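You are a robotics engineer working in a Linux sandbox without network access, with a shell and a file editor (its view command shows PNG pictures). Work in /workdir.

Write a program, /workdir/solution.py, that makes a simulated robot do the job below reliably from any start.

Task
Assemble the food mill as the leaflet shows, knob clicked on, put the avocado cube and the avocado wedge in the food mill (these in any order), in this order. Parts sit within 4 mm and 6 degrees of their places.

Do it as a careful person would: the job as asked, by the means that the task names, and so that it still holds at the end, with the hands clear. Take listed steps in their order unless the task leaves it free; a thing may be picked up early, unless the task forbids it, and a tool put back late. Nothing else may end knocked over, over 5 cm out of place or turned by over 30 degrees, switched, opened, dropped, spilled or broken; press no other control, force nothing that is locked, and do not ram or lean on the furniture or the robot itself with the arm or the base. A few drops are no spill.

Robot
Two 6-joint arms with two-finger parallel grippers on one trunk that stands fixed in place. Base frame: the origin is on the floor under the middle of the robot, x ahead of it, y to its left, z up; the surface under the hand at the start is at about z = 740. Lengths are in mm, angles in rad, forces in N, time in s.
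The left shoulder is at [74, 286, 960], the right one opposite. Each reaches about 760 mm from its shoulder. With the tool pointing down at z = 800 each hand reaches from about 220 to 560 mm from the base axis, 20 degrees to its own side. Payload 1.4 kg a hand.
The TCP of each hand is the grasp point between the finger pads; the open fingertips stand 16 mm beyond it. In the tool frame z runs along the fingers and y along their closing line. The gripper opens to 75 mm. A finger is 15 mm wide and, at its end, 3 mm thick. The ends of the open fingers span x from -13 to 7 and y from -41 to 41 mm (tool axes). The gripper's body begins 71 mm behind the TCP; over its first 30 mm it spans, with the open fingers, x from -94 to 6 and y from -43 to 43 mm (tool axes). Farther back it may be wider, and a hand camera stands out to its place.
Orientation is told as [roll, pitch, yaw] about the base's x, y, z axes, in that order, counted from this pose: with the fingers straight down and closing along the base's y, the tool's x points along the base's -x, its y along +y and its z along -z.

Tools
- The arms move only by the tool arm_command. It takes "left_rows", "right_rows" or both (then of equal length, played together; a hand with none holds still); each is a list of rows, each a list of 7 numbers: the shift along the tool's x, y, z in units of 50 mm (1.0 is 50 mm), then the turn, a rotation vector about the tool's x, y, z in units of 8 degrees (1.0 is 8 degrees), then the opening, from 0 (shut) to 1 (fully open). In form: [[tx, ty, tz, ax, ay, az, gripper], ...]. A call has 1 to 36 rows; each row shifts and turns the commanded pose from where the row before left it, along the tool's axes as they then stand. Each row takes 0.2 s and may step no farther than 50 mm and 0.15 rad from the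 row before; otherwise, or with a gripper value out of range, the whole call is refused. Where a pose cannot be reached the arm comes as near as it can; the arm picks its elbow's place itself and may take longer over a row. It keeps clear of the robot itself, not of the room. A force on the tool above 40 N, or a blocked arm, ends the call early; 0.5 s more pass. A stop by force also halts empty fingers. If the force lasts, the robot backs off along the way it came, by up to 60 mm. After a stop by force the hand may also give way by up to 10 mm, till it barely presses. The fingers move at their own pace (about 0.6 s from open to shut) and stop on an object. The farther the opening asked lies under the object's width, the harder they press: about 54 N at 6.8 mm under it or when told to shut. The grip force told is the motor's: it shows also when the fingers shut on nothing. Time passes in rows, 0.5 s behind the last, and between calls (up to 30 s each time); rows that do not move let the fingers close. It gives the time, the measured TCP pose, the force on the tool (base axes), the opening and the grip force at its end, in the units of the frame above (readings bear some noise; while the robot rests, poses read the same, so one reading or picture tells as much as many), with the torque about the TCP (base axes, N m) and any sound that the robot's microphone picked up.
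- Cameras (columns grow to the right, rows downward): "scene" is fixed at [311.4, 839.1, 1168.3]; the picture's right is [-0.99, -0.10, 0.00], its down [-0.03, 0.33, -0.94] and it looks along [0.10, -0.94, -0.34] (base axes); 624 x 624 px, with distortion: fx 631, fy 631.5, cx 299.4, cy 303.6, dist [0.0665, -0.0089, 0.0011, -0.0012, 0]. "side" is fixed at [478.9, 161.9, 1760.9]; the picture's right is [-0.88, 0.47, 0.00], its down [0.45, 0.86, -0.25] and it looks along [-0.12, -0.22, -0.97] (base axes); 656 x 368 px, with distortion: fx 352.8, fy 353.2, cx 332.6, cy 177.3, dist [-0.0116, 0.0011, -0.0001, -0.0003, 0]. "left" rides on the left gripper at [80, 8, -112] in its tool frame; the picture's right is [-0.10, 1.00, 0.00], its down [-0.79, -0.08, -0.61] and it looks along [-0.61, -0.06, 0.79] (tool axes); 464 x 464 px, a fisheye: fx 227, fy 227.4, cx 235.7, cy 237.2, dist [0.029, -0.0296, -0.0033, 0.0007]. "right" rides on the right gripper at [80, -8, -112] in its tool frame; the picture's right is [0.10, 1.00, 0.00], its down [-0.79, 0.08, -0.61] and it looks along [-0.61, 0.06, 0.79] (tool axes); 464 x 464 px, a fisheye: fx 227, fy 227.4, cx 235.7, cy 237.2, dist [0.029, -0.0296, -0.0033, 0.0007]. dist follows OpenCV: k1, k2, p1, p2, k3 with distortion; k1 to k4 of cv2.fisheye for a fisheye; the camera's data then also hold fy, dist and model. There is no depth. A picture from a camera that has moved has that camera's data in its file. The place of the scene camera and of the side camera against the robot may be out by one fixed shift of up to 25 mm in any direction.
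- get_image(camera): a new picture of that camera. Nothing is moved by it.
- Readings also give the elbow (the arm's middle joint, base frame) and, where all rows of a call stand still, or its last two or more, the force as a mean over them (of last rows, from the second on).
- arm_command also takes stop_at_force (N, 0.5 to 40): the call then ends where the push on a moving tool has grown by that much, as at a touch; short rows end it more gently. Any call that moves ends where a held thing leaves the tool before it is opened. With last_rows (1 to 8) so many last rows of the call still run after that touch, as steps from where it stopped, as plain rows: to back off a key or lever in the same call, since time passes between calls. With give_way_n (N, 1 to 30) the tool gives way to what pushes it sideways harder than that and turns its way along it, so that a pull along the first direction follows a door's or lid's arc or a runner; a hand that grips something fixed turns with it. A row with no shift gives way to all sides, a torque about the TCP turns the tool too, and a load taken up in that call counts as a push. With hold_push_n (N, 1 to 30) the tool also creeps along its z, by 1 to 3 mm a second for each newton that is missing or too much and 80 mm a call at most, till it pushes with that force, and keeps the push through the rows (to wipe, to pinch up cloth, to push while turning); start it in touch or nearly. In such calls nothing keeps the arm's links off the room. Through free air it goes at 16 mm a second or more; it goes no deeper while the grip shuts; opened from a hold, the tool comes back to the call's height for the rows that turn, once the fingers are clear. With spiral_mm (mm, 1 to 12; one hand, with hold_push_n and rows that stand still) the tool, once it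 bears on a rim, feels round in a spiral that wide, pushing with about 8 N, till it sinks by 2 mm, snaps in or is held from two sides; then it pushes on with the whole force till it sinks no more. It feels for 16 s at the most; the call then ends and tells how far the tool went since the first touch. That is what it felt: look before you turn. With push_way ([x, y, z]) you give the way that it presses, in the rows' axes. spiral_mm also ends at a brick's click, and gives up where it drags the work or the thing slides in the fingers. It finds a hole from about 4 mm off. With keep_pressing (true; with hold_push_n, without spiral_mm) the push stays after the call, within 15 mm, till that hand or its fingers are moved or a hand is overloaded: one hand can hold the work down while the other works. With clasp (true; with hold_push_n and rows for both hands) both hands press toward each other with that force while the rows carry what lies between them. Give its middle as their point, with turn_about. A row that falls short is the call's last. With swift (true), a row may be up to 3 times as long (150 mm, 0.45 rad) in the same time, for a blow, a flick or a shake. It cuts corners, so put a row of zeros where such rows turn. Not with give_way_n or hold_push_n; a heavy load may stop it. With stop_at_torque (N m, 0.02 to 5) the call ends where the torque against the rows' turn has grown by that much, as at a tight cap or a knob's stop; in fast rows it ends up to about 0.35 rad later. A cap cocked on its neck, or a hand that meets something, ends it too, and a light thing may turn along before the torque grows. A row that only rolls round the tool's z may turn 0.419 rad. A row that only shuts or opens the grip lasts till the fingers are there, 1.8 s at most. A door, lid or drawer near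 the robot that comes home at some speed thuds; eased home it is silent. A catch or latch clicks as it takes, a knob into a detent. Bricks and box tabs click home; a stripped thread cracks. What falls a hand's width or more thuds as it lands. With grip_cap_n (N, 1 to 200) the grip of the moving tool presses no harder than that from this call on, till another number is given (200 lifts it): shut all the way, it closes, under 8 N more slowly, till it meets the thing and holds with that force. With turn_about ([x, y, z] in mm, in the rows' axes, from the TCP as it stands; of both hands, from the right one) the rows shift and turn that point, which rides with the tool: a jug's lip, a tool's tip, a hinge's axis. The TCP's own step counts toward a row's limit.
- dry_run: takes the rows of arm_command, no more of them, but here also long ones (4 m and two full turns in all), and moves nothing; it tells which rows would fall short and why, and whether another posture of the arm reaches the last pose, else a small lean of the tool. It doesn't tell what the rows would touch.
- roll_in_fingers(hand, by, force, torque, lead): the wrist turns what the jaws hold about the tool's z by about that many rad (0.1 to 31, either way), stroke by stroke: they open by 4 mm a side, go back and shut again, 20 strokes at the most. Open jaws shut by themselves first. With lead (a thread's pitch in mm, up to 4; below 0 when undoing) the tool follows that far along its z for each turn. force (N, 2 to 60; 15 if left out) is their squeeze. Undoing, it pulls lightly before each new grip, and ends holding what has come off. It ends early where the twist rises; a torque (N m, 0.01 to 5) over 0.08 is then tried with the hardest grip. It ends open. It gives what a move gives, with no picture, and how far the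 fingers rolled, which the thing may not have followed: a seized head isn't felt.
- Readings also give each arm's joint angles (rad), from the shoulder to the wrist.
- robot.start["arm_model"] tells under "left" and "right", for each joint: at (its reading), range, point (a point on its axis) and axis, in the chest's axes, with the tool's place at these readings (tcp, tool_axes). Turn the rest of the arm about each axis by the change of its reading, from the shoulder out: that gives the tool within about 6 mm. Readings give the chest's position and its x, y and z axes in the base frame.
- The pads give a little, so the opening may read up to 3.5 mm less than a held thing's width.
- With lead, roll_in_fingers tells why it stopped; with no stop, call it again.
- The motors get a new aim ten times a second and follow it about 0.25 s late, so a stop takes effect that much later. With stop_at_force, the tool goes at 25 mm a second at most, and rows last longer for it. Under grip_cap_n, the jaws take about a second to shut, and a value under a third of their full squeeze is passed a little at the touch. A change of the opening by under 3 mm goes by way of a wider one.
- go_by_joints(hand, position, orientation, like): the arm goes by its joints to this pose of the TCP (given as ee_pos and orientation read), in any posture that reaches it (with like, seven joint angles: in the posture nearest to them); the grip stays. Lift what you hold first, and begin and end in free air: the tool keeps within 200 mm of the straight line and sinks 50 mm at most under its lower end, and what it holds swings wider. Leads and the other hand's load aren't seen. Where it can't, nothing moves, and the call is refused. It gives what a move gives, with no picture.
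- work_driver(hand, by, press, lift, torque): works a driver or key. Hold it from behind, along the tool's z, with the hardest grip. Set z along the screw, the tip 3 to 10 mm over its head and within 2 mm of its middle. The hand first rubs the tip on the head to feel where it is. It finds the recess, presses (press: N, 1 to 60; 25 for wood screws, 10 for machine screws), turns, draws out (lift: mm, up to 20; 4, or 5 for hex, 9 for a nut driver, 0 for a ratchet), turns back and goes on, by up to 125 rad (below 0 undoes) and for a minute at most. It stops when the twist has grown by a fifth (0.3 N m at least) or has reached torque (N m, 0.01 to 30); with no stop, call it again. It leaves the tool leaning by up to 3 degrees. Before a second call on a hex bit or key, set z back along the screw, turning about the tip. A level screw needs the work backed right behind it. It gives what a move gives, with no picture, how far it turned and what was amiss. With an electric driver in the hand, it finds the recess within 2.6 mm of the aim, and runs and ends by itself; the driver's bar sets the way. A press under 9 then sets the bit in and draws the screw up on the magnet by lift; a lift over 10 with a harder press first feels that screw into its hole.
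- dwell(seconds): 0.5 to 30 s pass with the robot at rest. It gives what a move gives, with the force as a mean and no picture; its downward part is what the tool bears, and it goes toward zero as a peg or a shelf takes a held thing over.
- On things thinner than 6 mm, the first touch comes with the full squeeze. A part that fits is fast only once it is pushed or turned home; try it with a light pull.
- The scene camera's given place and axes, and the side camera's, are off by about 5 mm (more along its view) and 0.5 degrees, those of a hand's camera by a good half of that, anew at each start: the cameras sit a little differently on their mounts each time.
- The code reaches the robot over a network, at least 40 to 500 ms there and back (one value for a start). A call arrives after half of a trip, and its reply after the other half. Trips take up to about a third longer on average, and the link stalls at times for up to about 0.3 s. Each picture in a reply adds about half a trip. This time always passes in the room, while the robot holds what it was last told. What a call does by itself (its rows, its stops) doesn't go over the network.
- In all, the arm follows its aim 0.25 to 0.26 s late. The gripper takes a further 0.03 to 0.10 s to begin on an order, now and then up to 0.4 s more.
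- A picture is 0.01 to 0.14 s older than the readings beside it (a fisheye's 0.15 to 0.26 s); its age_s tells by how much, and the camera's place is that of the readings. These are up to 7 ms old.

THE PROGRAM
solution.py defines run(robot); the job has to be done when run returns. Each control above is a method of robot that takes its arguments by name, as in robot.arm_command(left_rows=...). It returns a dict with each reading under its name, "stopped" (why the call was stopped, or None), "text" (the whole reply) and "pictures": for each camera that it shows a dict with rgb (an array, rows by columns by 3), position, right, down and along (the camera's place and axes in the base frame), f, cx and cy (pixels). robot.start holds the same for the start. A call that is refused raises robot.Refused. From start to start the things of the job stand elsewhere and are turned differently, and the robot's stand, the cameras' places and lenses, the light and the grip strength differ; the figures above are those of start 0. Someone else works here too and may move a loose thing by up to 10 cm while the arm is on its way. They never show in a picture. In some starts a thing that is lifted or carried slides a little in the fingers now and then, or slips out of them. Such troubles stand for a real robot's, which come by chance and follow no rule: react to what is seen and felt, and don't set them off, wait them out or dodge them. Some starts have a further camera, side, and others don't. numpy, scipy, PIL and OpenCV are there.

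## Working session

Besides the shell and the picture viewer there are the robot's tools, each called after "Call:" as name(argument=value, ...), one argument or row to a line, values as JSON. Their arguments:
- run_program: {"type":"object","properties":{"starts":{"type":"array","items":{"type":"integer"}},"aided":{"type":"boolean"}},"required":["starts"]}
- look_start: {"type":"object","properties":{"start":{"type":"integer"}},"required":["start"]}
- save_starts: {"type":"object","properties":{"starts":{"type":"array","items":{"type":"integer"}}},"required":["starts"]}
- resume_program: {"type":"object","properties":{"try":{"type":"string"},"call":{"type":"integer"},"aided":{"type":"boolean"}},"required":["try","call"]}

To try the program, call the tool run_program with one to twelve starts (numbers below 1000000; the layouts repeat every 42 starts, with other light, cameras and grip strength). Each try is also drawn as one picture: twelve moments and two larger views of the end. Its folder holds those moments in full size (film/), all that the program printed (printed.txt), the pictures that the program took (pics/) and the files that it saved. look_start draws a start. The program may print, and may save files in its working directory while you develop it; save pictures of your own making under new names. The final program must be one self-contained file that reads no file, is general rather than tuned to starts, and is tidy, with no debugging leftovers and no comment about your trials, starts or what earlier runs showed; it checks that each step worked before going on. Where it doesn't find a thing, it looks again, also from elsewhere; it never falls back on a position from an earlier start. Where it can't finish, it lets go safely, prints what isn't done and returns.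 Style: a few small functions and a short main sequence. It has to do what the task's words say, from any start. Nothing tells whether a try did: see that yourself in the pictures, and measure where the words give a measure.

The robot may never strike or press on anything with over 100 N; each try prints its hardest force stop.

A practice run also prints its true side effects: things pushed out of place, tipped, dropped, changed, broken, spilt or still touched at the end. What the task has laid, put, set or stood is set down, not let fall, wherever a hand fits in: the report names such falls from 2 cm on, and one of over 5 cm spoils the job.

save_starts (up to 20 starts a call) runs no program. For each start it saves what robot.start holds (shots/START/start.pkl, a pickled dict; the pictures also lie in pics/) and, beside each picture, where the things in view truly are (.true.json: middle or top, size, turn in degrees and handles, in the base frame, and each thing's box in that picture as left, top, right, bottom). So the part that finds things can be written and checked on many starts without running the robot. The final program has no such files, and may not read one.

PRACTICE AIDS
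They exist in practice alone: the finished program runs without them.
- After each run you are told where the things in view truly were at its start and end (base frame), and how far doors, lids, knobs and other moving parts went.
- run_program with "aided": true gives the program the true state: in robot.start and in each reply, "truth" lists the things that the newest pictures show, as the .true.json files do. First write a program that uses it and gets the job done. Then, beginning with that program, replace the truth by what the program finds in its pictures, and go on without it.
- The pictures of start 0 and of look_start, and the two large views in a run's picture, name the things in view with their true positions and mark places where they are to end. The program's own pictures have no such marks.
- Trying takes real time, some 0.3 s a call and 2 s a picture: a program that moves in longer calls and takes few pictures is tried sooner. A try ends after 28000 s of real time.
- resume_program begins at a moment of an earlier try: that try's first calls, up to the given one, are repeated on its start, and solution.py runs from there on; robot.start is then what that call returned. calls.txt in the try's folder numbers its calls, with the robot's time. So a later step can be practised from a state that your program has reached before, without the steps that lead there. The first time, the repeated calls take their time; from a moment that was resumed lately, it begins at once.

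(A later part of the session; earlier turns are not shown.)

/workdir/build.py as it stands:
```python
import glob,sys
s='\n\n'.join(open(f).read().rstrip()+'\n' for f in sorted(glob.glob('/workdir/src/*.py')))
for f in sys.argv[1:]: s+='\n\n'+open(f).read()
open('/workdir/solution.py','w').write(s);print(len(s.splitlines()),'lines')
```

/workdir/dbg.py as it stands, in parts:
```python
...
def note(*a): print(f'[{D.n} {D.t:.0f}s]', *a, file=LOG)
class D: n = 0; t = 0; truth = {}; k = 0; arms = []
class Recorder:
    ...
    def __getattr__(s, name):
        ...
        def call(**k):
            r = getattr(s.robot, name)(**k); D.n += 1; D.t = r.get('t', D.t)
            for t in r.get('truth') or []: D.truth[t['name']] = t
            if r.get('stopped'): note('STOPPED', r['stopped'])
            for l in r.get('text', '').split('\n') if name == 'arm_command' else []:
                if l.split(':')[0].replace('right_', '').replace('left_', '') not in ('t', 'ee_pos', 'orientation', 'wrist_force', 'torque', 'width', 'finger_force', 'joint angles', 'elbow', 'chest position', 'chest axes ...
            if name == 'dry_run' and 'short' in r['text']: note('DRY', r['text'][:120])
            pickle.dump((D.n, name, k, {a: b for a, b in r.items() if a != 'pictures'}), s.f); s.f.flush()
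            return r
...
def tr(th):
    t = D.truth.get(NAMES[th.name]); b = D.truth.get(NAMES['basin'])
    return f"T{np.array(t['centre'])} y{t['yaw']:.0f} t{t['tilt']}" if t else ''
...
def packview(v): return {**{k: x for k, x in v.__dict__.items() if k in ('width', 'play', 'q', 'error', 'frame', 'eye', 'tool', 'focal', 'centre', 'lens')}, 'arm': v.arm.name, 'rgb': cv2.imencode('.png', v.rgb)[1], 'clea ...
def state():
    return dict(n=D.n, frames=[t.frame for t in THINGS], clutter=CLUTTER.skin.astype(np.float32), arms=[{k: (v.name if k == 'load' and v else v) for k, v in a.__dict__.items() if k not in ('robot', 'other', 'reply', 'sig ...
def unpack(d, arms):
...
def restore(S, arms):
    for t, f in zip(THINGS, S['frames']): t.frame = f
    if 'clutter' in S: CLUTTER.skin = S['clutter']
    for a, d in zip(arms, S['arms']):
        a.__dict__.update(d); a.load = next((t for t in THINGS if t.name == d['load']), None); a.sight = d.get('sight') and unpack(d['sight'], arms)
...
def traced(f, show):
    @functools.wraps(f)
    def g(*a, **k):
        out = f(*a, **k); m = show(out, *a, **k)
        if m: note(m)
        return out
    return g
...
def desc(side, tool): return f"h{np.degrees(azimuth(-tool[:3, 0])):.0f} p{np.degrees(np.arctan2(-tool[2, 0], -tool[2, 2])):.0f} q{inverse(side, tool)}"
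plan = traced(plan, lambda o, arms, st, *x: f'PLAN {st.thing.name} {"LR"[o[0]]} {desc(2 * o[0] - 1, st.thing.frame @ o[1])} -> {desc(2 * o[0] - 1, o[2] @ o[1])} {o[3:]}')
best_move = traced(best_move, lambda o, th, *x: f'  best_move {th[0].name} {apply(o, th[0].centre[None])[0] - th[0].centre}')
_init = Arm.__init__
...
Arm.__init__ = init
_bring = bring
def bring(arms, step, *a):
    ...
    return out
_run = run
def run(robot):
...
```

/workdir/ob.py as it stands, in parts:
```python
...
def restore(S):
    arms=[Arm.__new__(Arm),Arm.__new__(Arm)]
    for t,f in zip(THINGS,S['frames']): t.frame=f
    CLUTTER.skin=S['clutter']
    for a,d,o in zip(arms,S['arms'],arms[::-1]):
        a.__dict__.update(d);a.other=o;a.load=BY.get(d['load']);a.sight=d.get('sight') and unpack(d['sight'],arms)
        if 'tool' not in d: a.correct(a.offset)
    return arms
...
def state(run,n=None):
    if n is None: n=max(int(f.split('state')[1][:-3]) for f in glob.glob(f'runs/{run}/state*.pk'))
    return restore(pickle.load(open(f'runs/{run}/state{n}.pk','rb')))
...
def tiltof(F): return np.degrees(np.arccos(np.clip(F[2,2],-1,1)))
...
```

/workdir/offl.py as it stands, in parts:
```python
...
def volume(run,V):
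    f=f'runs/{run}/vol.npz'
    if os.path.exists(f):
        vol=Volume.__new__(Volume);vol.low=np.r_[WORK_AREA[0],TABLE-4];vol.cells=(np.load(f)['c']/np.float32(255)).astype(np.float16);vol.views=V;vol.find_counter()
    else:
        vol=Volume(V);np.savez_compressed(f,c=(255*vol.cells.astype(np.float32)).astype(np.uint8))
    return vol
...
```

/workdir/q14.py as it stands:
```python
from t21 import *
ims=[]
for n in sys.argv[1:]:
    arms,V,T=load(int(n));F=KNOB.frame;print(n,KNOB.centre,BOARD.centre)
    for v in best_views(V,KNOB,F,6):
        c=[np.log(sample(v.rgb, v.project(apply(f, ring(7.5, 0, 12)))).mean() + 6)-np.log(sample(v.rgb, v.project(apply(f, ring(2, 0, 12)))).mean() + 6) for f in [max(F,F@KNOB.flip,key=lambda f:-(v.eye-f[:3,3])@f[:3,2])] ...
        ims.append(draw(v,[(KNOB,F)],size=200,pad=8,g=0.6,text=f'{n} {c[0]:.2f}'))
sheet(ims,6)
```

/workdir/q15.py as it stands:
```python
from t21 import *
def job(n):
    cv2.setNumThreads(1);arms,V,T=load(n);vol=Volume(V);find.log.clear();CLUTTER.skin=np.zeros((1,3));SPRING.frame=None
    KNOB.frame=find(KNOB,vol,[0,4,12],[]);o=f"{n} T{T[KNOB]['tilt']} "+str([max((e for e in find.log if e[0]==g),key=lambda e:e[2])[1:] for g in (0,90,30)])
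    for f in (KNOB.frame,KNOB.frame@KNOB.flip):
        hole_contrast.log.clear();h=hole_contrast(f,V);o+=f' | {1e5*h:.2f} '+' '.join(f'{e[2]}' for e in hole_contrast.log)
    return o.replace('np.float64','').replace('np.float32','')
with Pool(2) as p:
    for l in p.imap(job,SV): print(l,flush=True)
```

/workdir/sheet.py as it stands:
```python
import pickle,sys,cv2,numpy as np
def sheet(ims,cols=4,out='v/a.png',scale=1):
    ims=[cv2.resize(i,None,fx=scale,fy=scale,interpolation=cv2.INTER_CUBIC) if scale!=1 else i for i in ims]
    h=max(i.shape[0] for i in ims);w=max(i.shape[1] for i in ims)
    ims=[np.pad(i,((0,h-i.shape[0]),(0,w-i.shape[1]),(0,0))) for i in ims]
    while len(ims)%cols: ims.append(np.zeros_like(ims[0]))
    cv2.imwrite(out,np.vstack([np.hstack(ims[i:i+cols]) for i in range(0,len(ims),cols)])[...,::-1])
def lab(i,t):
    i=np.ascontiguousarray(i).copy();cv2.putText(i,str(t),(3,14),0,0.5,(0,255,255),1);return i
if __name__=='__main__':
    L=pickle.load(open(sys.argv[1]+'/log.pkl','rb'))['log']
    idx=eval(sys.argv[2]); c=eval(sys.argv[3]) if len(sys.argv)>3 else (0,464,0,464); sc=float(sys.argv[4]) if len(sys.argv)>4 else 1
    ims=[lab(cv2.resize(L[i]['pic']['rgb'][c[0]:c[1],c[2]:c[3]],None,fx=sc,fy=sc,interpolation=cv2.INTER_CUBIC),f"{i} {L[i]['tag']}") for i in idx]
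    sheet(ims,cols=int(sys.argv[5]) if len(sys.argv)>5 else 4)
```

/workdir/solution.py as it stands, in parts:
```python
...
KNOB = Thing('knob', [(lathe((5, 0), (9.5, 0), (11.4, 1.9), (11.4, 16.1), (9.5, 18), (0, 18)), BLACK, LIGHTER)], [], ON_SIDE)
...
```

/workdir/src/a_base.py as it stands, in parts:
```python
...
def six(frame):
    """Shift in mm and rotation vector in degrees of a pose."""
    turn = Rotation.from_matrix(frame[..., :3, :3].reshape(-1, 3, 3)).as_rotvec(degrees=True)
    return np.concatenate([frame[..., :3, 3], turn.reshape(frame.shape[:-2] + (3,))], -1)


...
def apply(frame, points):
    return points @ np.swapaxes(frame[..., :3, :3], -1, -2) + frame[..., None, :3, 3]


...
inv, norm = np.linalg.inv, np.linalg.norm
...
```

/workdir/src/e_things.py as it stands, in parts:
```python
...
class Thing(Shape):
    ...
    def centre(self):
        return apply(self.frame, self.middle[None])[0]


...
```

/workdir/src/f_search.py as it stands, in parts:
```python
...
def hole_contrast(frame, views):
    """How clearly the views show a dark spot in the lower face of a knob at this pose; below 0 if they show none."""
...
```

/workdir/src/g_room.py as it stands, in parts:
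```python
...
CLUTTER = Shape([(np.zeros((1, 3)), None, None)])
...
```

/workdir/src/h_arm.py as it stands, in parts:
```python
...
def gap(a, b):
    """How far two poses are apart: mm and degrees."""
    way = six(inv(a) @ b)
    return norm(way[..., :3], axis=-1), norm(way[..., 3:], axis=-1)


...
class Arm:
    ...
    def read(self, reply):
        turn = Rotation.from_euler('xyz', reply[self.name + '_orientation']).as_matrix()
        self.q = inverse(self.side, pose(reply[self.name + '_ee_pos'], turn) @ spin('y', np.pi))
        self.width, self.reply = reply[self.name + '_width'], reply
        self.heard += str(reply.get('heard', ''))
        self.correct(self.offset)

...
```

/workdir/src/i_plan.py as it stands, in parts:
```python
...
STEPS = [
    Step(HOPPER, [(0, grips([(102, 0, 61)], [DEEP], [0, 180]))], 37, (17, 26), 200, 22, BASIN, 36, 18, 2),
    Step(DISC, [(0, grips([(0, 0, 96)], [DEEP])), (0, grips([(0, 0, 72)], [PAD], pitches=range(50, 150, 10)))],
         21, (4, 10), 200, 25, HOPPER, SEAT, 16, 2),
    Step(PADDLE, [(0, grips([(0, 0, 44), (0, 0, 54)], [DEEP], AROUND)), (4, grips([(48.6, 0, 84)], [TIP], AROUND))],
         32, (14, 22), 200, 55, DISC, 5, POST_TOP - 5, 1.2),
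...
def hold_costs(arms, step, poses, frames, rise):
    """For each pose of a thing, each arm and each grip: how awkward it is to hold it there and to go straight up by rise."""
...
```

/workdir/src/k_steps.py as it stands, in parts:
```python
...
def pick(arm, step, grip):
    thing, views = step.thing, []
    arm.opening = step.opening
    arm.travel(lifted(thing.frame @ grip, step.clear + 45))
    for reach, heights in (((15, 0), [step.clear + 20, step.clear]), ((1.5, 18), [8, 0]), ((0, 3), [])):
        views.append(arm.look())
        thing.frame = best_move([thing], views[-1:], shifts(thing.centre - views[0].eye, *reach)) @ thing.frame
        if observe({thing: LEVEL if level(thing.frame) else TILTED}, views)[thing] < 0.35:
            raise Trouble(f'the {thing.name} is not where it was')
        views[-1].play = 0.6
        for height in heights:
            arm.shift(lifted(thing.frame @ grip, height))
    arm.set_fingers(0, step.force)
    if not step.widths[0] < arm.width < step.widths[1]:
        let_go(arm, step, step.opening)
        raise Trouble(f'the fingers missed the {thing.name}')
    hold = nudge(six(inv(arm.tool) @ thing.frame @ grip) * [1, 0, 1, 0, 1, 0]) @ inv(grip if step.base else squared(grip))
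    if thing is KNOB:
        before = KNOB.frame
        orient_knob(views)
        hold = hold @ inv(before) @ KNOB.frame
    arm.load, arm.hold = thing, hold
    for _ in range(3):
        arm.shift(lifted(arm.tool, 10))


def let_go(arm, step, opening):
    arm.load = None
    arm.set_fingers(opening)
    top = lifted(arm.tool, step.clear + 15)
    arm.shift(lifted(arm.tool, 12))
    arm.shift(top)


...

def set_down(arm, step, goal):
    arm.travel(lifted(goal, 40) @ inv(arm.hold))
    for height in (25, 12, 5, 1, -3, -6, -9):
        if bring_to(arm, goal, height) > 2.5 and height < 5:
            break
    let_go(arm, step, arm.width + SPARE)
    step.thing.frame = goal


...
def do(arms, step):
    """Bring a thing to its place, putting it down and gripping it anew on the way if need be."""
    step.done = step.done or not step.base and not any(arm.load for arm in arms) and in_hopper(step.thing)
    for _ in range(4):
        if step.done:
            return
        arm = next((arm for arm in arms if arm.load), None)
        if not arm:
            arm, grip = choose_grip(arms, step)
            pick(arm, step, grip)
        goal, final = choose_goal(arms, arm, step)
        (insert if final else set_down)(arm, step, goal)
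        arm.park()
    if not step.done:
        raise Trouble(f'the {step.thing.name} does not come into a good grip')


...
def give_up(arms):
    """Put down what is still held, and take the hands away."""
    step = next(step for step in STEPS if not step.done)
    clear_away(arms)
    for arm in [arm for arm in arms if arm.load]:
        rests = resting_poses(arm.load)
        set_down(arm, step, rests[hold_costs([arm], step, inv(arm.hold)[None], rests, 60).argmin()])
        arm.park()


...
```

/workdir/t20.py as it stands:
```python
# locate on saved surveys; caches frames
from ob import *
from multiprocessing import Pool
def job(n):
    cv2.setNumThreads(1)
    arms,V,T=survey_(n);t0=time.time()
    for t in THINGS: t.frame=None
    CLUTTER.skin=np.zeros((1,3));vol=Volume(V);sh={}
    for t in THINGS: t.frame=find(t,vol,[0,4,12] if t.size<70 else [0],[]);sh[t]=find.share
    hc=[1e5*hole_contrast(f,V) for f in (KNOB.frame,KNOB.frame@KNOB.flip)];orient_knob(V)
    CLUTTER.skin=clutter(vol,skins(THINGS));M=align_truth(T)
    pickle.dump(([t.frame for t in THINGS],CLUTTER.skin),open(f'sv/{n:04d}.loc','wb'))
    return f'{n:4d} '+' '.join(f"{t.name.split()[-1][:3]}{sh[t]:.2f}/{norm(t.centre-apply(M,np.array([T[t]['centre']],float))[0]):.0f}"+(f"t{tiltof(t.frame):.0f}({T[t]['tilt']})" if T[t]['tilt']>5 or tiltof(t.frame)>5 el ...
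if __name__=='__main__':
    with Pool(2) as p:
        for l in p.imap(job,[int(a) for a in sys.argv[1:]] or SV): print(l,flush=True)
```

```bash
cd /workdir; export OMP_NUM_THREADS=1 OPENBLAS_NUM_THREADS=1; sed -i 's/KNOB.flip/KNOB_FLIP/' t20.py q15.py q14.py; python3 - <<'E'
def sub(path, a, b, count=1):
    s=open(path).read(); assert a in s,(path,a); open(path,'w').write(s.replace(a,b,count))
def between(path,a,b,new):
    s=open(path).read();i=s.index(a);j=s.index(b,i);open(path,'w').write(s[:i]+new+s[j:])
p='/workdir/src/k_steps.py'
sub(p,'''def set_down(arm, step, goal):''','''def set_down(arm, step, goal, settled):''')
sub(p,"    step.thing.frame = goal\n","    step.thing.frame = settled\n")
sub(p,'''        goal, final = choose_goal(arms, arm, step)
        (insert if final else set_down)(arm, step, goal)
''','''        goals = choose_goal(arms, arm, step)
        (insert if len(goals) == 1 else set_down)(arm, step, *goals)
''')
sub(p,"set_down(arm, step, rests[hold_costs([arm], step, inv(arm.hold)[None], rests, 60).argmin()])","set_down(arm, step, *rests[hold_costs([arm], step, inv(arm.hold)[None], rests[:, 0], 60).argmin()])")
sub(p,'''        let_go(arm, step, step.opening)
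''','''        let_go(arm, step, step.opening)
        step.doubt[int(arm.side > 0)] += gap(grip, step.poses)[1] < 25
''')
p='/workdir/src/f_search.py'
s=open(p).read()
s=''.join(l for l in s.splitlines(True) if '.log' not in l.replace('np.log',''))
open(p,'w').write(s)
p='/workdir/dbg.py'
between(p,"plan = traced(","best_move = traced",'''choose_grip = traced(choose_grip, lambda o, arms, st: f'GRIP {st.thing.name} {o[0].name} {desc(o[0].side, st.thing.frame @ o[1])} {plan.cost:.1f}')
choose_goal = traced(choose_goal, lambda o, arms, a, st: f'GOAL {"mill" if len(o) == 1 else "rest"} {o[0][:3, 3]} {desc(a.side, o[0] @ inv(a.hold))} {plan.cost:.1f}')
sits = traced(sits, lambda o, st, goal, v: f'SITS {o} {(st.thing.frame - goal)[:3, 3]}')
shows_in_hopper = traced(shows_in_hopper, lambda o, *x: f'GREEN {o} {shows_in_hopper.green}')
lower = traced(lower, lambda o, *x: f'LOWER {o:.1f}')
find = traced(find, lambda o, t, *x: f'  find {t.name} {find.share:.2f} ' + ('NONE ' if o is None else f'{apply(o, t.middle[None])[0]} t{tiltof(o):.0f} ') + tr(t))
orient_knob = traced(orient_knob, lambda o, v: f'  knob tilt {tiltof(KNOB.frame):.0f} {1e5 * hole_contrast(KNOB.frame, v):.2f} {1e5 * hole_contrast(KNOB.frame @ KNOB_FLIP, v):.2f}')
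_print = print
def print(*a): note('PRINT', *a); _print(*a)
''')
sub(p,"{apply(o, th[0].centre[None])[0] - th[0].centre}')","{apply(o, th[0].centre[None])[0] - th[0].centre} {norm(six(o)[3:]):.0f}deg')")
between(p,"_bring = bring","_run = run",'''_do = do
def do(arms, step):
    if not step.done: pickle.dump(state(), open(f'state{D.n}.pk', 'wb')); note('==== DO', step.thing.name)
    return _do(arms, step)
_locate = locate
def locate(volume, *a):
    pickle.dump((state(), [packview(v) for v in volume.views], dict(D.truth)), open(f'survey{D.n}.pk', 'wb')); return _locate(volume, *a)
''')
sub(p,"return dict(n=D.n, frames","return dict(n=D.n, done=[s.done for s in STEPS], frames")
sub(p,"    if 'clutter' in S:","    for s, d in zip(STEPS, S.get('done', [])): s.done = d\n    if 'clutter' in S:")
sub(p,"'mean force', 'truth')","'mean force', 'truth', '')")
sub('/workdir/ob.py',"    CLUTTER.skin=S['clutter']\n","    CLUTTER.skin=S['clutter']\n    for s,d in zip(STEPS,S.get('done',[])): s.done=d\n")
E
python3 build.py dbg.py; python3 -c "import solution"; rm -f log.txt
```

```text
1610 lines
```

Call:
run_program(
  starts=[3,6],
  aided=true,
)

```text
start 3: the program crashed; ended at 7 s after 3 calls; force stops 0; side effects: none; picture: runs/019_start3/film.png
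truly, at the start (base frame, mm): yellow pudding basin middle [368.0, 42.0, 776.0], turned 22.0 degrees; mill hopper middle [471.0, 313.0, 774.0], turned 74.0 degrees; sieve disc middle [581.0, -123.0, 793.0], turned -90.0 degrees; crank paddle middle [463.0, -160.0, 800.0], turned -6.0 degrees; coil spring middle [332.0, -263.0, 750.0], turned 116.0 degrees; lock knob middle [280.0, -212.0, 749.0], turned 109.0 degrees; avocado cube middle [546.0, 36.0, 756.0], turned -114.0 degrees; food mill top [461.0, 276.0, 765.0], turned -16.0 degrees; avocado wedge middle [528.0, -20.0, 756.0], turned -102.0 degrees; oak peg board middle [449.0, -186.0, 757.0], turned -96.0 degrees; blue tasting dish middle [537.0, 8.0, 744.0], turned -108.0 degrees; condensed milk tin middle [347.0, -375.0, 773.0], turned -90.0 degrees; sprinkles jar middle [432.0, -375.0, 777.0], turned -90.0 degrees; chocolate tub middle [557.0, -297.0, 767.0], turned -90.0 degrees; vanilla bottle middle [510.0, -383.0, 781.0], turned -90.0 degrees; wafer box middle [590.0, -383.0, 780.0], turned -90.0 degrees
truly, at the end (base frame, mm): yellow pudding basin middle [368.0, 42.0, 776.0], turned 22.0 degrees; mill hopper middle [471.0, 313.0, 774.0], turned 74.0 degrees; sieve disc middle [581.0, -123.0, 793.0], turned -90.0 degrees; crank paddle middle [463.0, -160.0, 800.0], turned -6.0 degrees; coil spring middle [332.0, -263.0, 750.0], turned 116.0 degrees; lock knob middle [280.0, -212.0, 749.0], turned 109.0 degrees; avocado cube middle [546.0, 36.0, 756.0], turned -114.0 degrees; food mill top [461.0, 276.0, 765.0], turned -16.0 degrees; avocado wedge middle [528.0, -20.0, 756.0], turned -102.0 degrees; oak peg board middle [449.0, -186.0, 757.0], turned -96.0 degrees; blue tasting dish middle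 [537.0, 8.0, 744.0], turned -108.0 degrees; condensed milk tin middle [347.0, -375.0, 773.0], turned -90.0 degrees; sprinkles jar middle [432.0, -375.0, 777.0], turned -90.0 degrees; chocolate tub middle [557.0, -297.0, 767.0], turned -90.0 degrees; churn bridge middle [555.0, 533.0, 759.0], turned 0.0 degrees; can lid middle [480.0, 620.0, 752.0], turned -90.0 degrees
Traceback (most recent call last):
  File "solution.py", line 1602, in run
    try: (resumed if 'resumed' in globals() else _run)(robot)
         ~~~~~~~~~~~~~~~~~~~~~~~~~~~~~~~~~~~~~~~~~~~~~^^^^^^^
  File "solution.py", line 1494, in run
    clear_away(arms)
    ~~~~~~~~~~^^^^^^
  File "solution.py", line 1476, in clear_away
    arm.restart()
    ~~~~~~~~~~~^^
  File "solution.py", line 952, in restart
    self.park()
    ~~~~~~~~~^^
  File "solution.py", line 946, in park
    self.set_fingers(75)
    ~~~~~~~~~~~~~~~~^^^^
  File "solution.py", line 1570, in g
    if m: note(m)
          ~~~~^^^
  File "solution.py", line 1511, in note
    def note(*a): print(f'[{D.n} {D.t:.0f}s]', *a, file=LOG)
                  ~~~~~^^^^^^^^^^^^^^^^^^^^^^^^^^^^^^^^^^^^^
TypeError: print() got an unexpected keyword argument 'file'

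During handling of the above exception, another exception occurred:

Traceback (most recent call last):
  File "solution.py", line 1603, in run
    except Exception: note(traceback.format_exc()); print(traceback.format_exc()[-300:])
                      ~~~~^^^^^^^^^^^^^^^^^^^^^^^^
  File "solution.py", line 1511, in note
    def note(*a): print(f'[{D.n} {D.t:.0f}s]', *a, file=LOG)
                  ~~~~~^^^^^^^^^^^^^^^^^^^^^^^^^^^^^^^^^^^^^
TypeError: print() got an unexpected keyword argument 'file'

start 6: the program crashed; ended at 8 s after 3 calls; force stops 0; side effects: none; picture: runs/019_start6/film.png
truly, at the start (base frame, mm): yellow pudding basin middle [370.0, 111.0, 776.0], turned -96.0 degrees; mill hopper middle [413.0, 355.0, 774.0], turned 86.0 degrees; sieve disc middle [469.0, -81.0, 793.0], turned -95.0 degrees; crank paddle middle [310.0, -68.0, 800.0], turned -1.0 degrees; coil spring middle [370.0, -207.0, 750.0], turned 0.0 degrees; lock knob middle [207.0, -53.0, 749.0], turned 156.0 degrees; avocado cube middle [213.0, 95.0, 756.0], turned -84.0 degrees; food mill top [411.0, 317.0, 765.0], turned -4.0 degrees; avocado wedge middle [226.0, 38.0, 756.0], turned -72.0 degrees; oak peg board middle [299.0, -96.0, 757.0], turned -91.0 degrees; blue tasting dish middle [219.0, 66.0, 744.0], turned -78.0 degrees; condensed milk tin middle [247.0, -275.0, 773.0], turned -90.0 degrees; sprinkles jar middle [332.0, -275.0, 777.0], turned -90.0 degrees; chocolate tub middle [457.0, -197.0, 767.0], turned -90.0 degrees; vanilla bottle middle [410.0, -283.0, 781.0], turned -90.0 degrees; wafer box middle [490.0, -283.0, 780.0], turned -90.0 degrees
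truly, at the end (base frame, mm): yellow pudding basin middle [370.0, 111.0, 776.0], turned -96.0 degrees; mill hopper middle [413.0, 355.0, 774.0], turned 86.0 degrees; sieve disc middle [469.0, -81.0, 793.0], turned -95.0 degrees; crank paddle middle [310.0, -68.0, 800.0], turned -1.0 degrees; coil spring middle [370.0, -207.0, 750.0], turned 0.0 degrees; lock knob middle [207.0, -53.0, 749.0], turned 156.0 degrees; avocado cube middle [213.0, 95.0, 756.0], turned -84.0 degrees; food mill top [411.0, 317.0, 765.0], turned -4.0 degrees; avocado wedge middle [226.0, 38.0, 756.0], turned -72.0 degrees; oak peg board middle [299.0, -96.0, 757.0], turned -91.0 degrees; blue tasting dish middle [219.0, 66.0, 744.0], turned -78.0 degrees; condensed milk tin middle [247.0, -275.0, 773.0], turned -90.0 degrees; sprinkles jar middle [332.0, -275.0, 777.0], turned -90.0 degrees; chocolate tub middle [457.0, -197.0, 767.0], turned -90.0 degrees; vanilla bottle middle [410.0, -283.0, 781.0], turned -90.0 degrees; wafer box middle [490.0, -283.0, 780.0], turned -90.0 degrees
Traceback (most recent call last):
  File "solution.py", line 1602, in run
    try: (resumed if 'resumed' in globals() else _run)(robot)
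         ~~~~~~~~~~~~~~~~~~~~~~~~~~~~~~~~~~~~~~~~~~~~~^^^^^^^
  File "solution.py", line 1494, in run
    clear_away(arms)
    ~~~~~~~~~~^^^^^^
  File "solution.py", line 1476, in clear_away
    arm.restart()
    ~~~~~~~~~~~^^
  File "solution.py", line 952, in restart
    self.park()
    ~~~~~~~~~^^
  File "solution.py", line 946, in park
    self.set_fingers(75)
    ~~~~~~~~~~~~~~~~^^^^
  File "solution.py", line 1570, in g
    if m: note(m)
          ~~~~^^^
  File "solution.py", line 1511, in note
    def note(*a): print(f'[{D.n} {D.t:.0f}s]', *a, file=LOG)
                  ~~~~~^^^^^^^^^^^^^^^^^^^^^^^^^^^^^^^^^^^^^
TypeError: print() got an unexpected keyword argument 'file'

During handling of the above exception, another exception occurred:

Traceback (most recent call last):
  File "solution.py", line 1603, in run
    except Exception: note(traceback.format_exc()); print(traceback.format_exc()[-300:])
                      ~~~~^^^^^^^^^^^^^^^^^^^^^^^^
  File "solution.py", line 1511, in note
    def note(*a): print(f'[{D.n} {D.t:.0f}s]', *a, file=LOG)
                  ~~~~~^^^^^^^^^^^^^^^^^^^^^^^^^^^^^^^^^^^^^
TypeError: print() got an unexpected keyword argument 'file'
```

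```bash
cd /workdir; sed -i "s/^def note(\*a): print(/_print = print\ndef note(*a): _print(/; /^_print = print$/{x;s/^/x/;/xx/{x;d};x}" dbg.py; python3 - <<'E'
s=open('/workdir/dbg.py').read()
s=s.replace("_print = print\ndef print(","def print(")
open('/workdir/dbg.py','w').write(s)
E
grep -n "_print" dbg.py; python3 build.py dbg.py; python3 -c "import solution; solution.print('x')"; rm -f log.txt
```

```text
3:np.set_printoptions(precision=1, suppress=True, linewidth=200)
6:_print = print
7:def note(*a): _print(f'[{D.n} {D.t:.0f}s]', *a, file=LOG)
82:def print(*a): note('PRINT', *a); _print(*a)
1610 lines
x
```

Call:
run_program(
  starts=[3,6],
  aided=true,
)

```text
start 3: the program ran to its end; ended at 1359 s after 979 calls; force stops 0; side effects: none; picture: runs/020_start3/film.png
truly, at the start (base frame, mm): yellow pudding basin middle [368.0, 42.0, 776.0], turned 22.0 degrees; mill hopper middle [471.0, 313.0, 774.0], turned 74.0 degrees; sieve disc middle [581.0, -123.0, 793.0], turned -90.0 degrees; crank paddle middle [463.0, -160.0, 800.0], turned -6.0 degrees; coil spring middle [332.0, -263.0, 750.0], turned 116.0 degrees; lock knob middle [280.0, -212.0, 749.0], turned 109.0 degrees; avocado cube middle [546.0, 36.0, 756.0], turned -114.0 degrees; food mill top [461.0, 276.0, 765.0], turned -16.0 degrees; avocado wedge middle [528.0, -20.0, 756.0], turned -102.0 degrees; oak peg board middle [449.0, -186.0, 757.0], turned -96.0 degrees; blue tasting dish middle [537.0, 8.0, 744.0], turned -108.0 degrees; condensed milk tin middle [347.0, -375.0, 773.0], turned -90.0 degrees; sprinkles jar middle [432.0, -375.0, 777.0], turned -90.0 degrees; chocolate tub middle [557.0, -297.0, 767.0], turned -90.0 degrees; vanilla bottle middle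 [510.0, -383.0, 781.0], turned -90.0 degrees; wafer box middle [590.0, -383.0, 780.0], turned -90.0 degrees
truly, at the end (base frame, mm): yellow pudding basin middle [368.0, 42.0, 776.0], turned 21.0 degrees; mill hopper middle [301.0, 241.0, 774.0], turned -1.0 degrees; sieve disc middle [581.0, -123.0, 793.0], turned -90.0 degrees; crank paddle middle [463.0, -160.0, 800.0], turned -6.0 degrees; coil spring middle [332.0, -263.0, 750.0], turned 116.0 degrees; lock knob middle [280.0, -212.0, 749.0], turned 109.0 degrees; avocado cube middle [546.0, 36.0, 756.0], turned -114.0 degrees; avocado wedge middle [528.0, -20.0, 756.0], turned -102.0 degrees; condensed milk tin middle [347.0, -375.0, 773.0], turned -90.0 degrees; sprinkles jar middle [432.0, -375.0, 777.0], turned -90.0 degrees; brown carton left bottom flap middle [360.0, -515.0, 748.0], turned to 0.0 degrees (shut 90.0, open 0.0); brown carton front bottom flap middle [356.0, -540.0, 742.0], turned to 0.0 degrees (shut 90.0, open 0.0); vanilla bottle middle [510.0, -383.0, 781.0], turned -90.0 degrees; brown carton left wall middle [450.0, -515.0, 748.0], turned to 2.0 degrees (shut 90.0, open 0.0); brown carton middle [450.0, -540.0, 742.0], turned -90.0 degrees; oak peg board middle [449.0, -186.0, 757.0], turned -96.0 degrees
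truly, parts that move: brown carton left bottom flap turns from 90 (shut) to 0 (open) degrees: 0 at the start, 0 to 0 on the way, 0 at the end; brown carton front bottom flap turns from 90 (shut) to 0 (open) degrees: 0 at the start, 0 to 0 on the way, 0 at the end; brown carton left wall turns from 90 (shut) to 0 (open) degrees: 2 at the start, 2 to 2 on the way, 2 at the end; brown carton left top flap turns from 90 (shut) to 0 (open) degrees: 0 at the start, 0 to 0 on the way, 0 at the end; brown carton front top flap turns from 90 (shut) to 0 (open) degrees: 0 at the start, 0 to 0 on the way, 0 at the end
Trouble: the hopper does not go home.
Trouble: the hopper does not go home.
Trouble: the hopper does not go home.
Trouble: the hopper does not go home.
Trouble: the hopper does not go home.
Trouble: the hopper does not go home.
Trouble: the hopper does not go home.
Trouble: the hopper does not go home.
Trouble: the hopper does not go home.
Not done: hopper, disc, paddle, spring, knob, avocado wedge, avocado cube

start 6: the program ran to its end; ended at 909 s after 400 calls; force stops 0; side effects: none; picture: runs/020_start6/film.png
truly, at the start (base frame, mm): yellow pudding basin middle [370.0, 111.0, 776.0], turned -96.0 degrees; mill hopper middle [413.0, 355.0, 774.0], turned 86.0 degrees; sieve disc middle [469.0, -81.0, 793.0], turned -95.0 degrees; crank paddle middle [310.0, -68.0, 800.0], turned -1.0 degrees; coil spring middle [370.0, -207.0, 750.0], turned 0.0 degrees; lock knob middle [207.0, -53.0, 749.0], turned 156.0 degrees; avocado cube middle [213.0, 95.0, 756.0], turned -84.0 degrees; food mill top [411.0, 317.0, 765.0], turned -4.0 degrees; avocado wedge middle [226.0, 38.0, 756.0], turned -72.0 degrees; oak peg board middle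 [299.0, -96.0, 757.0], turned -91.0 degrees; blue tasting dish middle [219.0, 66.0, 744.0], turned -78.0 degrees; condensed milk tin middle [247.0, -275.0, 773.0], turned -90.0 degrees; sprinkles jar middle [332.0, -275.0, 777.0], turned -90.0 degrees; chocolate tub middle [457.0, -197.0, 767.0], turned -90.0 degrees; vanilla bottle middle [410.0, -283.0, 781.0], turned -90.0 degrees; wafer box middle [490.0, -283.0, 780.0], turned -90.0 degrees
truly, at the end (base frame, mm): yellow pudding basin middle [370.0, 111.0, 776.0], turned -96.0 degrees; mill hopper middle [403.0, 130.0, 810.0], turned 30.0 degrees; sieve disc middle [370.0, 112.0, 833.0], turned -73.0 degrees; crank paddle middle [378.0, 110.0, 834.0], turned -18.0 degrees; coil spring middle [370.0, 113.0, 865.0], turned 72.0 degrees; lock knob middle [370.0, 112.0, 885.0], turned -141.0 degrees; avocado cube middle [213.0, 95.0, 756.0], turned -84.0 degrees; food mill top [370.0, 111.0, 802.0], turned -60.0 degrees; avocado wedge middle [352.0, 129.0, 805.0], turned -40.0 degrees; brown carton left bottom flap middle [260.0, -415.0, 748.0], turned to 0.0 degrees (shut 90.0, open 0.0); sprinkles jar middle [332.0, -275.0, 777.0], turned -90.0 degrees; condensed milk tin middle [247.0, -275.0, 773.0], turned -90.0 degrees; brown carton left wall middle [350.0, -415.0, 748.0], turned to 2.0 degrees (shut 90.0, open 0.0); brown carton front bottom flap middle [256.0, -440.0, 742.0], turned to 0.0 degrees (shut 90.0, open 0.0); brown carton middle [350.0, -440.0, 742.0], turned -90.0 degrees; vanilla bottle middle [410.0, -283.0, 781.0], turned -90.0 degrees
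truly, parts that move: brown carton left bottom flap turns from 90 (shut) to 0 (open) degrees: 0 at the start, 0 to 0 on the way, 0 at the end; brown carton left wall turns from 90 (shut) to 0 (open) degrees: 2 at the start, 2 to 2 on the way, 2 at the end; brown carton front bottom flap turns from 90 (shut) to 0 (open) degrees: 0 at the start, 0 to 0 on the way, 0 at the end; brown carton left top flap turns from 90 (shut) to 0 (open) degrees: 0 at the start, 0 to 0 on the way, 0 at the end; brown carton front top flap turns from 90 (shut) to 0 (open) degrees: 0 at the start, 0 to 0 on the way, 0 at the end
Trouble: the mill is not where it was.
Trouble: the left arm stopped: out of reach.
                   ~~~~~~~^^^^^^^^^^^^
  File "solution.py", line 1212, in locate
    floors = [0, 4, 12] * 2 + [42] * STEPS[0].done if thing.size < 70 else [0] + [36] * bool(hints)
                              ~~~~~^~~~~~~~~~~~~~~
TypeError: can't multiply sequence by non-int of type 'numpy.bool'
```

```bash
cd /workdir; cat > lg.sh <<'E'
#!/bin/bash
# lg.sh RUN [from] [to] : condensed log between call numbers
awk -v a=${2:-0} -v b=${3:-99999} '{n=substr($1,2)+0} $1!~/^\[/ || (n>=a && n<=b)' runs/$1/log.txt | sed 's/  */ /g; s/\[ /[/g' | cut -c1-${W:-200}
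E
chmod +x lg.sh; ./lg.sh 020_start3 45 100; echo; ./lg.sh 020_start6 | grep -E "DO|GRIP|GOAL|SITS|LOWER|GREEN|PRINT|TEXT|STOP|DRY"
```

```text
[46 128s] best_move hopper [0. 0. 0.] 0deg
[46 128s] o1 hopper moved [-0.3 0.1 -0.6] drift tilt0.2 z740.4 hop0.85(795) T[471. 313. 774.] y74 t0
[47 131s] shift [1.1 0.2 -0.5] z846.4 lag[0.1 1. 2.5] F[1.5 0.4 1.4] w36.9
[48 132s] shift [0.4 -0.9 0.3] z827.1 lag[0.6 0.1 2.8] F[-1.3 -0.2 0.9] w36.9
[49 132s] best_move hopper [0. 0. 0.] 0deg
[49 132s] o2 hopper moved [-0. 0.9 -0.1] drift [-0. 0.9 -0.1] tilt0.2 z740.3 hop0.85(792)/0.81(944) T[471. 313. 774.] y74 t0
[50 134s] shift [1.3 -2.3 0.3] z813.1 lag[1.7 -0.8 3.3] F[1.6 0.6 1.2] w36.9
[51 136s] shift [0.5 -1.5 -0.3] z804.5 lag[2.1 -2.3 3. ] F[0.1 0. 1.1] w36.9
[52 136s] best_move hopper [0. 0. 0.] 0deg
[52 136s] o3 hopper moved [-0.4 0.3 -0.1] drift [-0.4 0.4 -0.1] [-0.4 0.3 -0. ] tilt0.2 z740.2 hop0.86(788)/0.81(943)/0.75(1045) T[471. 313. 774.] y74 t0
[53 139s] fingers 21.7 54.2N
[54 140s] shift [-2.4 1.1 -9.1] z805.0 lag[-0.4 -1.1 -6.6] F[-1.2 -0.2 -2.5] w21.7
[55 142s] shift [-2.5 0.5 -4.7] z810.3 lag[-2.9 -0.6 -11.4] F[-0.8 -0.2 -3.2] w21.7
[56 143s] shift [-0.8 0.1 1. ] z821.3 lag[-3.7 -0.5 -10.4] F[-1.1 -0.4 -3.5] w21.7
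[56 143s] GOAL mill [368.7 45.9 776.4] h-120 p10 q[0.9 0.7 1.4 0.9 1.4 -1.1] 0.2
[58 152s] travel left [320.8 -37.1 898.1] off [-0.6 -0.8 -5.2] 0.9deg
[59 152s] DRY right hand would fall short: row 11, 12, 13, 14, 15, 16, 17, 18, 19, 20, 21, 22, 23, 24, 25 (row 11: the arm would meet 
[60 152s] DRY right hand would fall short: row 10, 11, 12, 13, 14, 15, 16, 17, 18, 19, 20, 21, 22, 23 (row 10: the arm would meet the 
[64 162s] best_move basin [0. 0. 0.] 0deg
[64 162s] best_move basin [-6. 3. 0.] 0deg
[64 162s] best_move hopper [0. 0. -0.6] 1deg
[64 162s] o4 hopper moved [4.6 -3.4 -0.6] drift [3.9 -3.5 -0.1] [-2.2 0.6 -2.8] tilt2.6 rel[1. -4.2 86.8] hop0.70(955)/0.63(622) bas0.00(0)/0.43(259) T[350. 11. 859.] y-120 t1
[65 166s] shift [-1.2 0.5 -2.7] z881.9 lag[-3. -0.3 -7.9] F[2.1 -2.4 -1.6] w21.7
[66 167s] shift [0.7 0.4 0.8] z874.4 lag[-2.4 0.1 -7. ] F[1.6 -1.6 -1.3] w21.7
[68 167s] o5 hopper moved [-0.3 0.3 0.1] drift [-0.2 0.5 0.2] [-0.1 -0.2 -0. ] tilt0.2 rel[-0.7 0.6 69.4] hop0.72(958)/0.62(596) bas0.00(0)/0.43(230) T[347. 17. 841.] y-120 t2
[69 169s] shift [1.1 -0.5 2.2] z869.8 lag[-2.6 -0.5 -4.6] F[1.1 -1.4 -1.2] w21.7
[70 170s] shift [-0.3 1.1 -0. ] z863.6 lag[-3. 0.7 -4.6] F[1.2 -1.3 -0.9] w21.7
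[72 170s] o6 hopper moved [-0.4 0.1 0.1] drift [-0.5 0.1 0.1] [0. -0.1 -0.1] tilt0.4 rel[-1.7 0.6 58. ] hop0.71(961)/0.62(524) bas0.00(0)/0.40(210) T[346. 17. 830.] y-120 t2
[73 172s] shift [-0.6 1.9 -0.1] z857.3 lag[-4.7 2.4 -4.5] F[-1.5 2.2 -2. ] w21.7
[74 174s] shift [-0.4 0.1 1.8] z853.2 lag[-5.1 2.5 -2.7] F[-1. 1.8 -0.5] w21.7
[75 175s] shift [-0.2 0.2 6.9] z852.4 lag[-5.3 2.6 4.3] F[-0.1 -0.1 3.3] w21.7
[77 175s] o7 hopper moved [-0.5 0.6 0.6] drift [-0.6 0.6 0.6] [0.1 -0.1 -0.1] tilt0.3 rel[-1.8 0.9 48.2] hop0.71(956)/0.60(580) bas0.00(0)/0.49(186) T[347. 17. 820.] y-120 t2
[77 175s] LOWER 12.2
[78 178s] shift [2.4 -1.4 -16.8] z882.7 lag[-3.4 0.6 -12.5] F[-1.2 1.1 -3.7] w21.7
[79 179s] shift [1.6 -1.7 2.5] z887.0 lag[-1.8 -1.1 -10.1] F[3. -4.2 -2. ] w21.7
[80 180s] shift [-1.3 2. 3.5] z877.0 lag[-3.2 1.1 -6.6] F[0.6 -0.3 -1.8] w21.7
[82 180s] o8 hopper moved [0.2 -0.4 -0.9] drift [0.2 -0.3 -0.8] [-0.1 0. 0.2] tilt0.2 rel[-2.4 1.3 70.8] hop0.71(956)/0.61(594) bas0.00(0)/0.42(234) T[346. 17. 842.] y-120 t2
[83 183s] shift [1.8 -1.4 2.9] z870.6 lag[-2.8 -0.6 -3.6] F[-1.1 1. -1.4] w21.7
[84 184s] shift [0. 0.5 -0.4] z863.3 lag[-2.8 0. -4. ] F[-0.2 0.2 -1.8] w21.7
[86 184s] o9 hopper moved [-0.7 -0.2 0.4] drift [-0.7 -0.3 0.3] [0.1 0. -0. ] tilt0.3 rel[-1.7 -0.7 57.9] hop0.72(957)/0.64(534) bas0.00(0)/0.53(206) T[347. 15. 830.] y-120 t2
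[87 186s] shift [0.3 -0.7 -0. ] z857.6 lag[-3.6 -1.3 -3.7] F[0. -0.2 -0.9] w21.7
[88 187s] shift [0.6 -0.6 2.1] z853.8 lag[-3. -1.8 -1.5] F[-0.4 -0.5 1.5] w21.7
[89 188s] shift [0.3 -0.7 5.5] z851.1 lag[-2.8 -2.5 4. ] F[1.5 -4.4 4.9] w21.7
[91 188s] o10 hopper moved [-0.5 -0.2 1.3] drift [-0.5 -0.5 0.2] [0.1 0.1 -0.1] tilt1.3 rel[-0.5 -0.6 48.2] hop0.71(935)/0.58(583) bas0.00(0)/0.53(179) T[347. 14. 819.] y-120 t3
[91 188s] LOWER 12.2
[92 192s] shift [-0.5 2.6 -16.1] z883.5 lag[-4. -0.3 -12. ] F[0. -0.3 -3.5] w21.7
[93 193s] shift [1.3 -0.6 4.2] z888.8 lag[-2.5 -1. -7.8] F[2.7 -3.1 -1.6] w21.7
[94 194s] shift [0.1 -0.6 4. ] z877.5 lag[-2.6 -1.4 -3.7] F[1.5 -1.3 -0.9] w21.7
[96 194s] o11 hopper moved [1.3 0.9 -0.4] drift [1.2 0.9 -0.4] [-0.2 -0. 0.2] tilt0.3 rel[0.3 -0.4 71.6] hop0.72(937)/0.60(600) bas0.00(0)/0.43(235) T[348. 16. 843.] y-120 t2
[97 196s] shift [0.8 0.4 1.4] z869.0 lag[-3. -1.4 -1.9] F[0.5 0.4 -0.8] w21.7
[98 198s] shift [-0.1 1.5 -0.4] z863.2 lag[-3.1 0.2 -2.3] F[0.8 -0.9 -0.9] w21.7
[100 198s] o12 hopper moved [-0.1 0. 0.1] drift [-0.1 0.1 0.1] [0. -0.1 -0. ] tilt0.2 rel[-1.2 0.9 57.9] hop0.71(933)/0.64(532) bas0.00(0)/0.49(207) T[347. 17. 830.] y-120 t2

[44 110s] ==== DO hopper
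[44 110s] GRIP hopper left h86 p10 q[-0.3 0.6 1.8 0.7 1.7 1.2] 0.2
[56 162s] GOAL mill [372.8 109.5 775.7] h30 p10 q[0.3 0.7 1.5 0.9 1.7 0.8] 0.0
[61 175s] PRINT Trouble: the mill is not where it was.
[86 243s] ==== DO hopper
[86 243s] GOAL mill [372.5 108.9 775.9] h30 p12 q[0.3 0.7 1.5 0.9 1.7 0.8] 0.0
[104 287s] LOWER 10.3
[118 305s] LOWER 10.6
[133 326s] LOWER 2.8
[138 335s] SITS True [-1.4 -0.3 2. ]
[142 351s] ==== DO disc
[142 351s] GRIP disc right h28 p30 q[0.5 0.5 1.8 0.3 1.6 -0. ] 0.2
[154 374s] GOAL mill [371.4 108.4 781.9] h50 p30 q[0.9 0.7 1.4 0.6 1.6 0. ] 0.1
[173 407s] LOWER 1.5
[178 415s] SITS True [-0.9 -0. 1.3]
[182 432s] ==== DO paddle
[182 432s] GRIP paddle left h-11 p13 q[1. 0.7 1.5 0.8 1.7 0.8] 0.5
[194 461s] GOAL mill [372.1 108.9 787.6] h-30 p14 q[0.5 0.4 1.9 0.6 1.6 0. ] 0.5
[220 505s] LOWER -0.3
[225 513s] SITS True [-0.4 0.4 -1.6]
[229 529s] ==== DO spring
[229 529s] GRIP spring right h-27 p35 q[0.5 0.4 2.4 -0.1 2. 0.8] 0.6
[241 553s] GOAL mill [372.3 109.1 858.2] h50 p35 q[0.9 0.6 1.5 0.4 1.6 0. ] 0.5
[261 588s] LOWER -2.0
[266 596s] SITS True [-1.1 0.7 -2.9]
[270 612s] ==== DO knob
[270 612s] GRIP knob left h7 p-25 q[0.9 1. 1.4 1. 1.2 1. ] 1.0
[282 636s] GOAL mill [372.3 109.1 876.7] h70 p-25 q[0.2 0.4 1.8 1. 1.1 1.4] 0.8
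[299 670s] TEXT heard: snap
[301 670s] LOWER 1.0
[311 696s] ==== DO avocado wedge
[311 696s] GRIP avocado wedge left h-72 p0 q[1. 0.6 2. 0.6 1.6 -0.2] 4.5
[323 724s] GOAL mill [354. 121.5 805.6] h-37 p21 q[0.5 0.3 2.2 0.3 1.5 -0.1] 1.0
[346 765s] LOWER -0.7
[351 774s] GREEN True [np.float32(0.5513933), np.float32(0.3706453)]
[355 789s] ==== DO avocado cube
[355 789s] GRIP avocado cube left h-85 p-30 q[1.1 0.9 1.7 1.1 1.8 -0.3] 2.5
[356 797s] TEXT left hand out of reach, approached as far as the arm can: row 23 (row 23: the arm would meet the robot's body; short by 10.0 mm and 0.0 rad)
[356 797s] PRINT Trouble: the left arm stopped: out of reach.
[400 909s] PRINT ~~~~~~~^^^^^^^^^^^^
```

```bash
cd /workdir; ./lg.sh 020_start6 56 138 | grep -E "\] o[0-9]|best_move|LOWER|find"; python3 - <<'E'
import cv2,numpy as np
from sheet import sheet
sheet([cv2.imread(f'runs/{r}/o{i:03d}.jpg')[...,::-1] for r,i in [('020_start3',4),('020_start3',7),('020_start6',4),('020_start6',5)]],2,scale=0.9)
E
```

```text
[61 175s] best_move basin [0. 0. 0.] 0deg
[61 175s] best_move basin [-3. -12. 0.] 0deg
[61 175s] best_move hopper [-0. -0. -0.6] 1deg
[61 175s] o4 hopper moved [2.9 -3. -1.3] drift [2.7 -2.5 -0.8] [-2.3 2. -1.5] tilt1.2 rel[3. -2.3 89.6] hop0.64(934)/0.13(680) bas0.00(0)/0.12(277) T[403. 132. 863.] y32 t2
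[86 243s] find basin 0.73 [372.5 108.9 774.9] t0 T[370. 111. 776.] y-96 t0
[91 269s] best_move basin [0. 0. 0.] 0deg
[91 269s] best_move basin [-6. 4.5 0. ] 0deg
[91 269s] best_move hopper [0. 0. -0.] 0deg
[91 269s] o5 hopper moved [-1.4 -2.4 1.3] drift [-1.2 -2.5 1.3] [-1.1 3.2 0.8] tilt1.9 rel[-1.6 0.8 91.4] hop0.63(952)/0.43(589) bas0.00(0)/0.53(239) T[402. 132. 864.] y31 t3
[95 275s] o6 hopper moved [-0.4 -0.4 -0.5] drift [-0.3 -0.4 -0.8] [-0. 0.1 0.2] tilt1.1 rel[1.3 -0.1 68.7] hop0.60(956)/0.45(584) bas0.00(0)/0.49(198) T[404. 132. 842.] y31 t2
[99 280s] o7 hopper moved [-0.4 -0.2 -0. ] drift [-0.3 -0.1 -0.1] [-0. 0.1 0.1] tilt0.5 rel[-1.4 0.5 58. ] hop0.64(955)/0.50(525) bas0.00(0)/0.47(183) T[402. 133. 831.] y30 t1
[104 287s] o8 hopper moved [0.2 0.3 0.8] drift [0.2 0.2 0.7] [0.1 -0.1 -0.2] tilt0.3 rel[1.7 0.7 46.3] hop0.56(952)/0.52(537) bas0.00(0)/0.31(155) T[405. 133. 819.] y30 t1
[104 287s] LOWER 10.3
[109 294s] o9 hopper moved [0.4 0.7 -0.8] drift [0.4 0.7 -0.7] [-0.2 0. 0.3] tilt0.3 rel[2.4 -0.2 71.3] hop0.59(947)/0.52(584) bas0.00(0)/0.45(202) T[405. 133. 844.] y30 t1
[113 299s] o10 hopper moved [-0.3 -0.1 0.5] drift [-0.2 -0.1 0.4] [-0. 0.1 0.1] tilt0.2 rel[0.5 0.4 59.1] hop0.56(949)/0.52(524) bas0.00(0)/0.49(181) T[404. 133. 832.] y30 t1
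[118 305s] o11 hopper moved [-0.3 0.1 0.5] drift [-0.3 0. 0.5] [0.1 -0.1 -0.1] tilt0.3 rel[-1.1 1. 46.6] hop0.57(951)/0.54(549) bas0.00(0)/0.39(155) T[402. 133. 819.] y30 t1
[118 305s] LOWER 10.6
[123 313s] o12 hopper moved [0.5 0.6 -0.8] drift [0.4 0.6 -0.6] [-0.1 -0. 0.1] tilt0.3 rel[1.4 -0.3 71. ] hop0.60(955)/0.52(587) bas0.00(0)/0.47(199) T[405. 132. 844.] y31 t1
[127 318s] o13 hopper moved [-0.3 0.1 -0. ] drift [-0.4 0.1 0.2] [-0. 0.1 0.1] tilt0.5 rel[-1.2 0.6 58.1] hop0.63(956)/0.51(524) bas0.00(0)/0.49(181) T[403. 133. 831.] y30 t1
[133 326s] o14 hopper moved [-0.5 0.2 0.9] drift [-0.4 0.2 0.6] [0.1 -0. -0.1] tilt0.3 rel[-1.1 -1. 38.8] hop0.59(948)/0.64(524) bas0.00(0)/0.74(78) T[403. 130. 811.] y30 t1
[133 326s] LOWER 2.8
[138 335s] o15 hopper moved [-0.1 0.6 -0.9] drift [0.4 0.1 -0.2] [-0. -0. 0.1] tilt1.0 rel[-1.4 -0.3 38. ] hop0.71(881)/0.62(559) bas0.00(0)/0.18(157) T[403. 130. 810.] y30 t0
```

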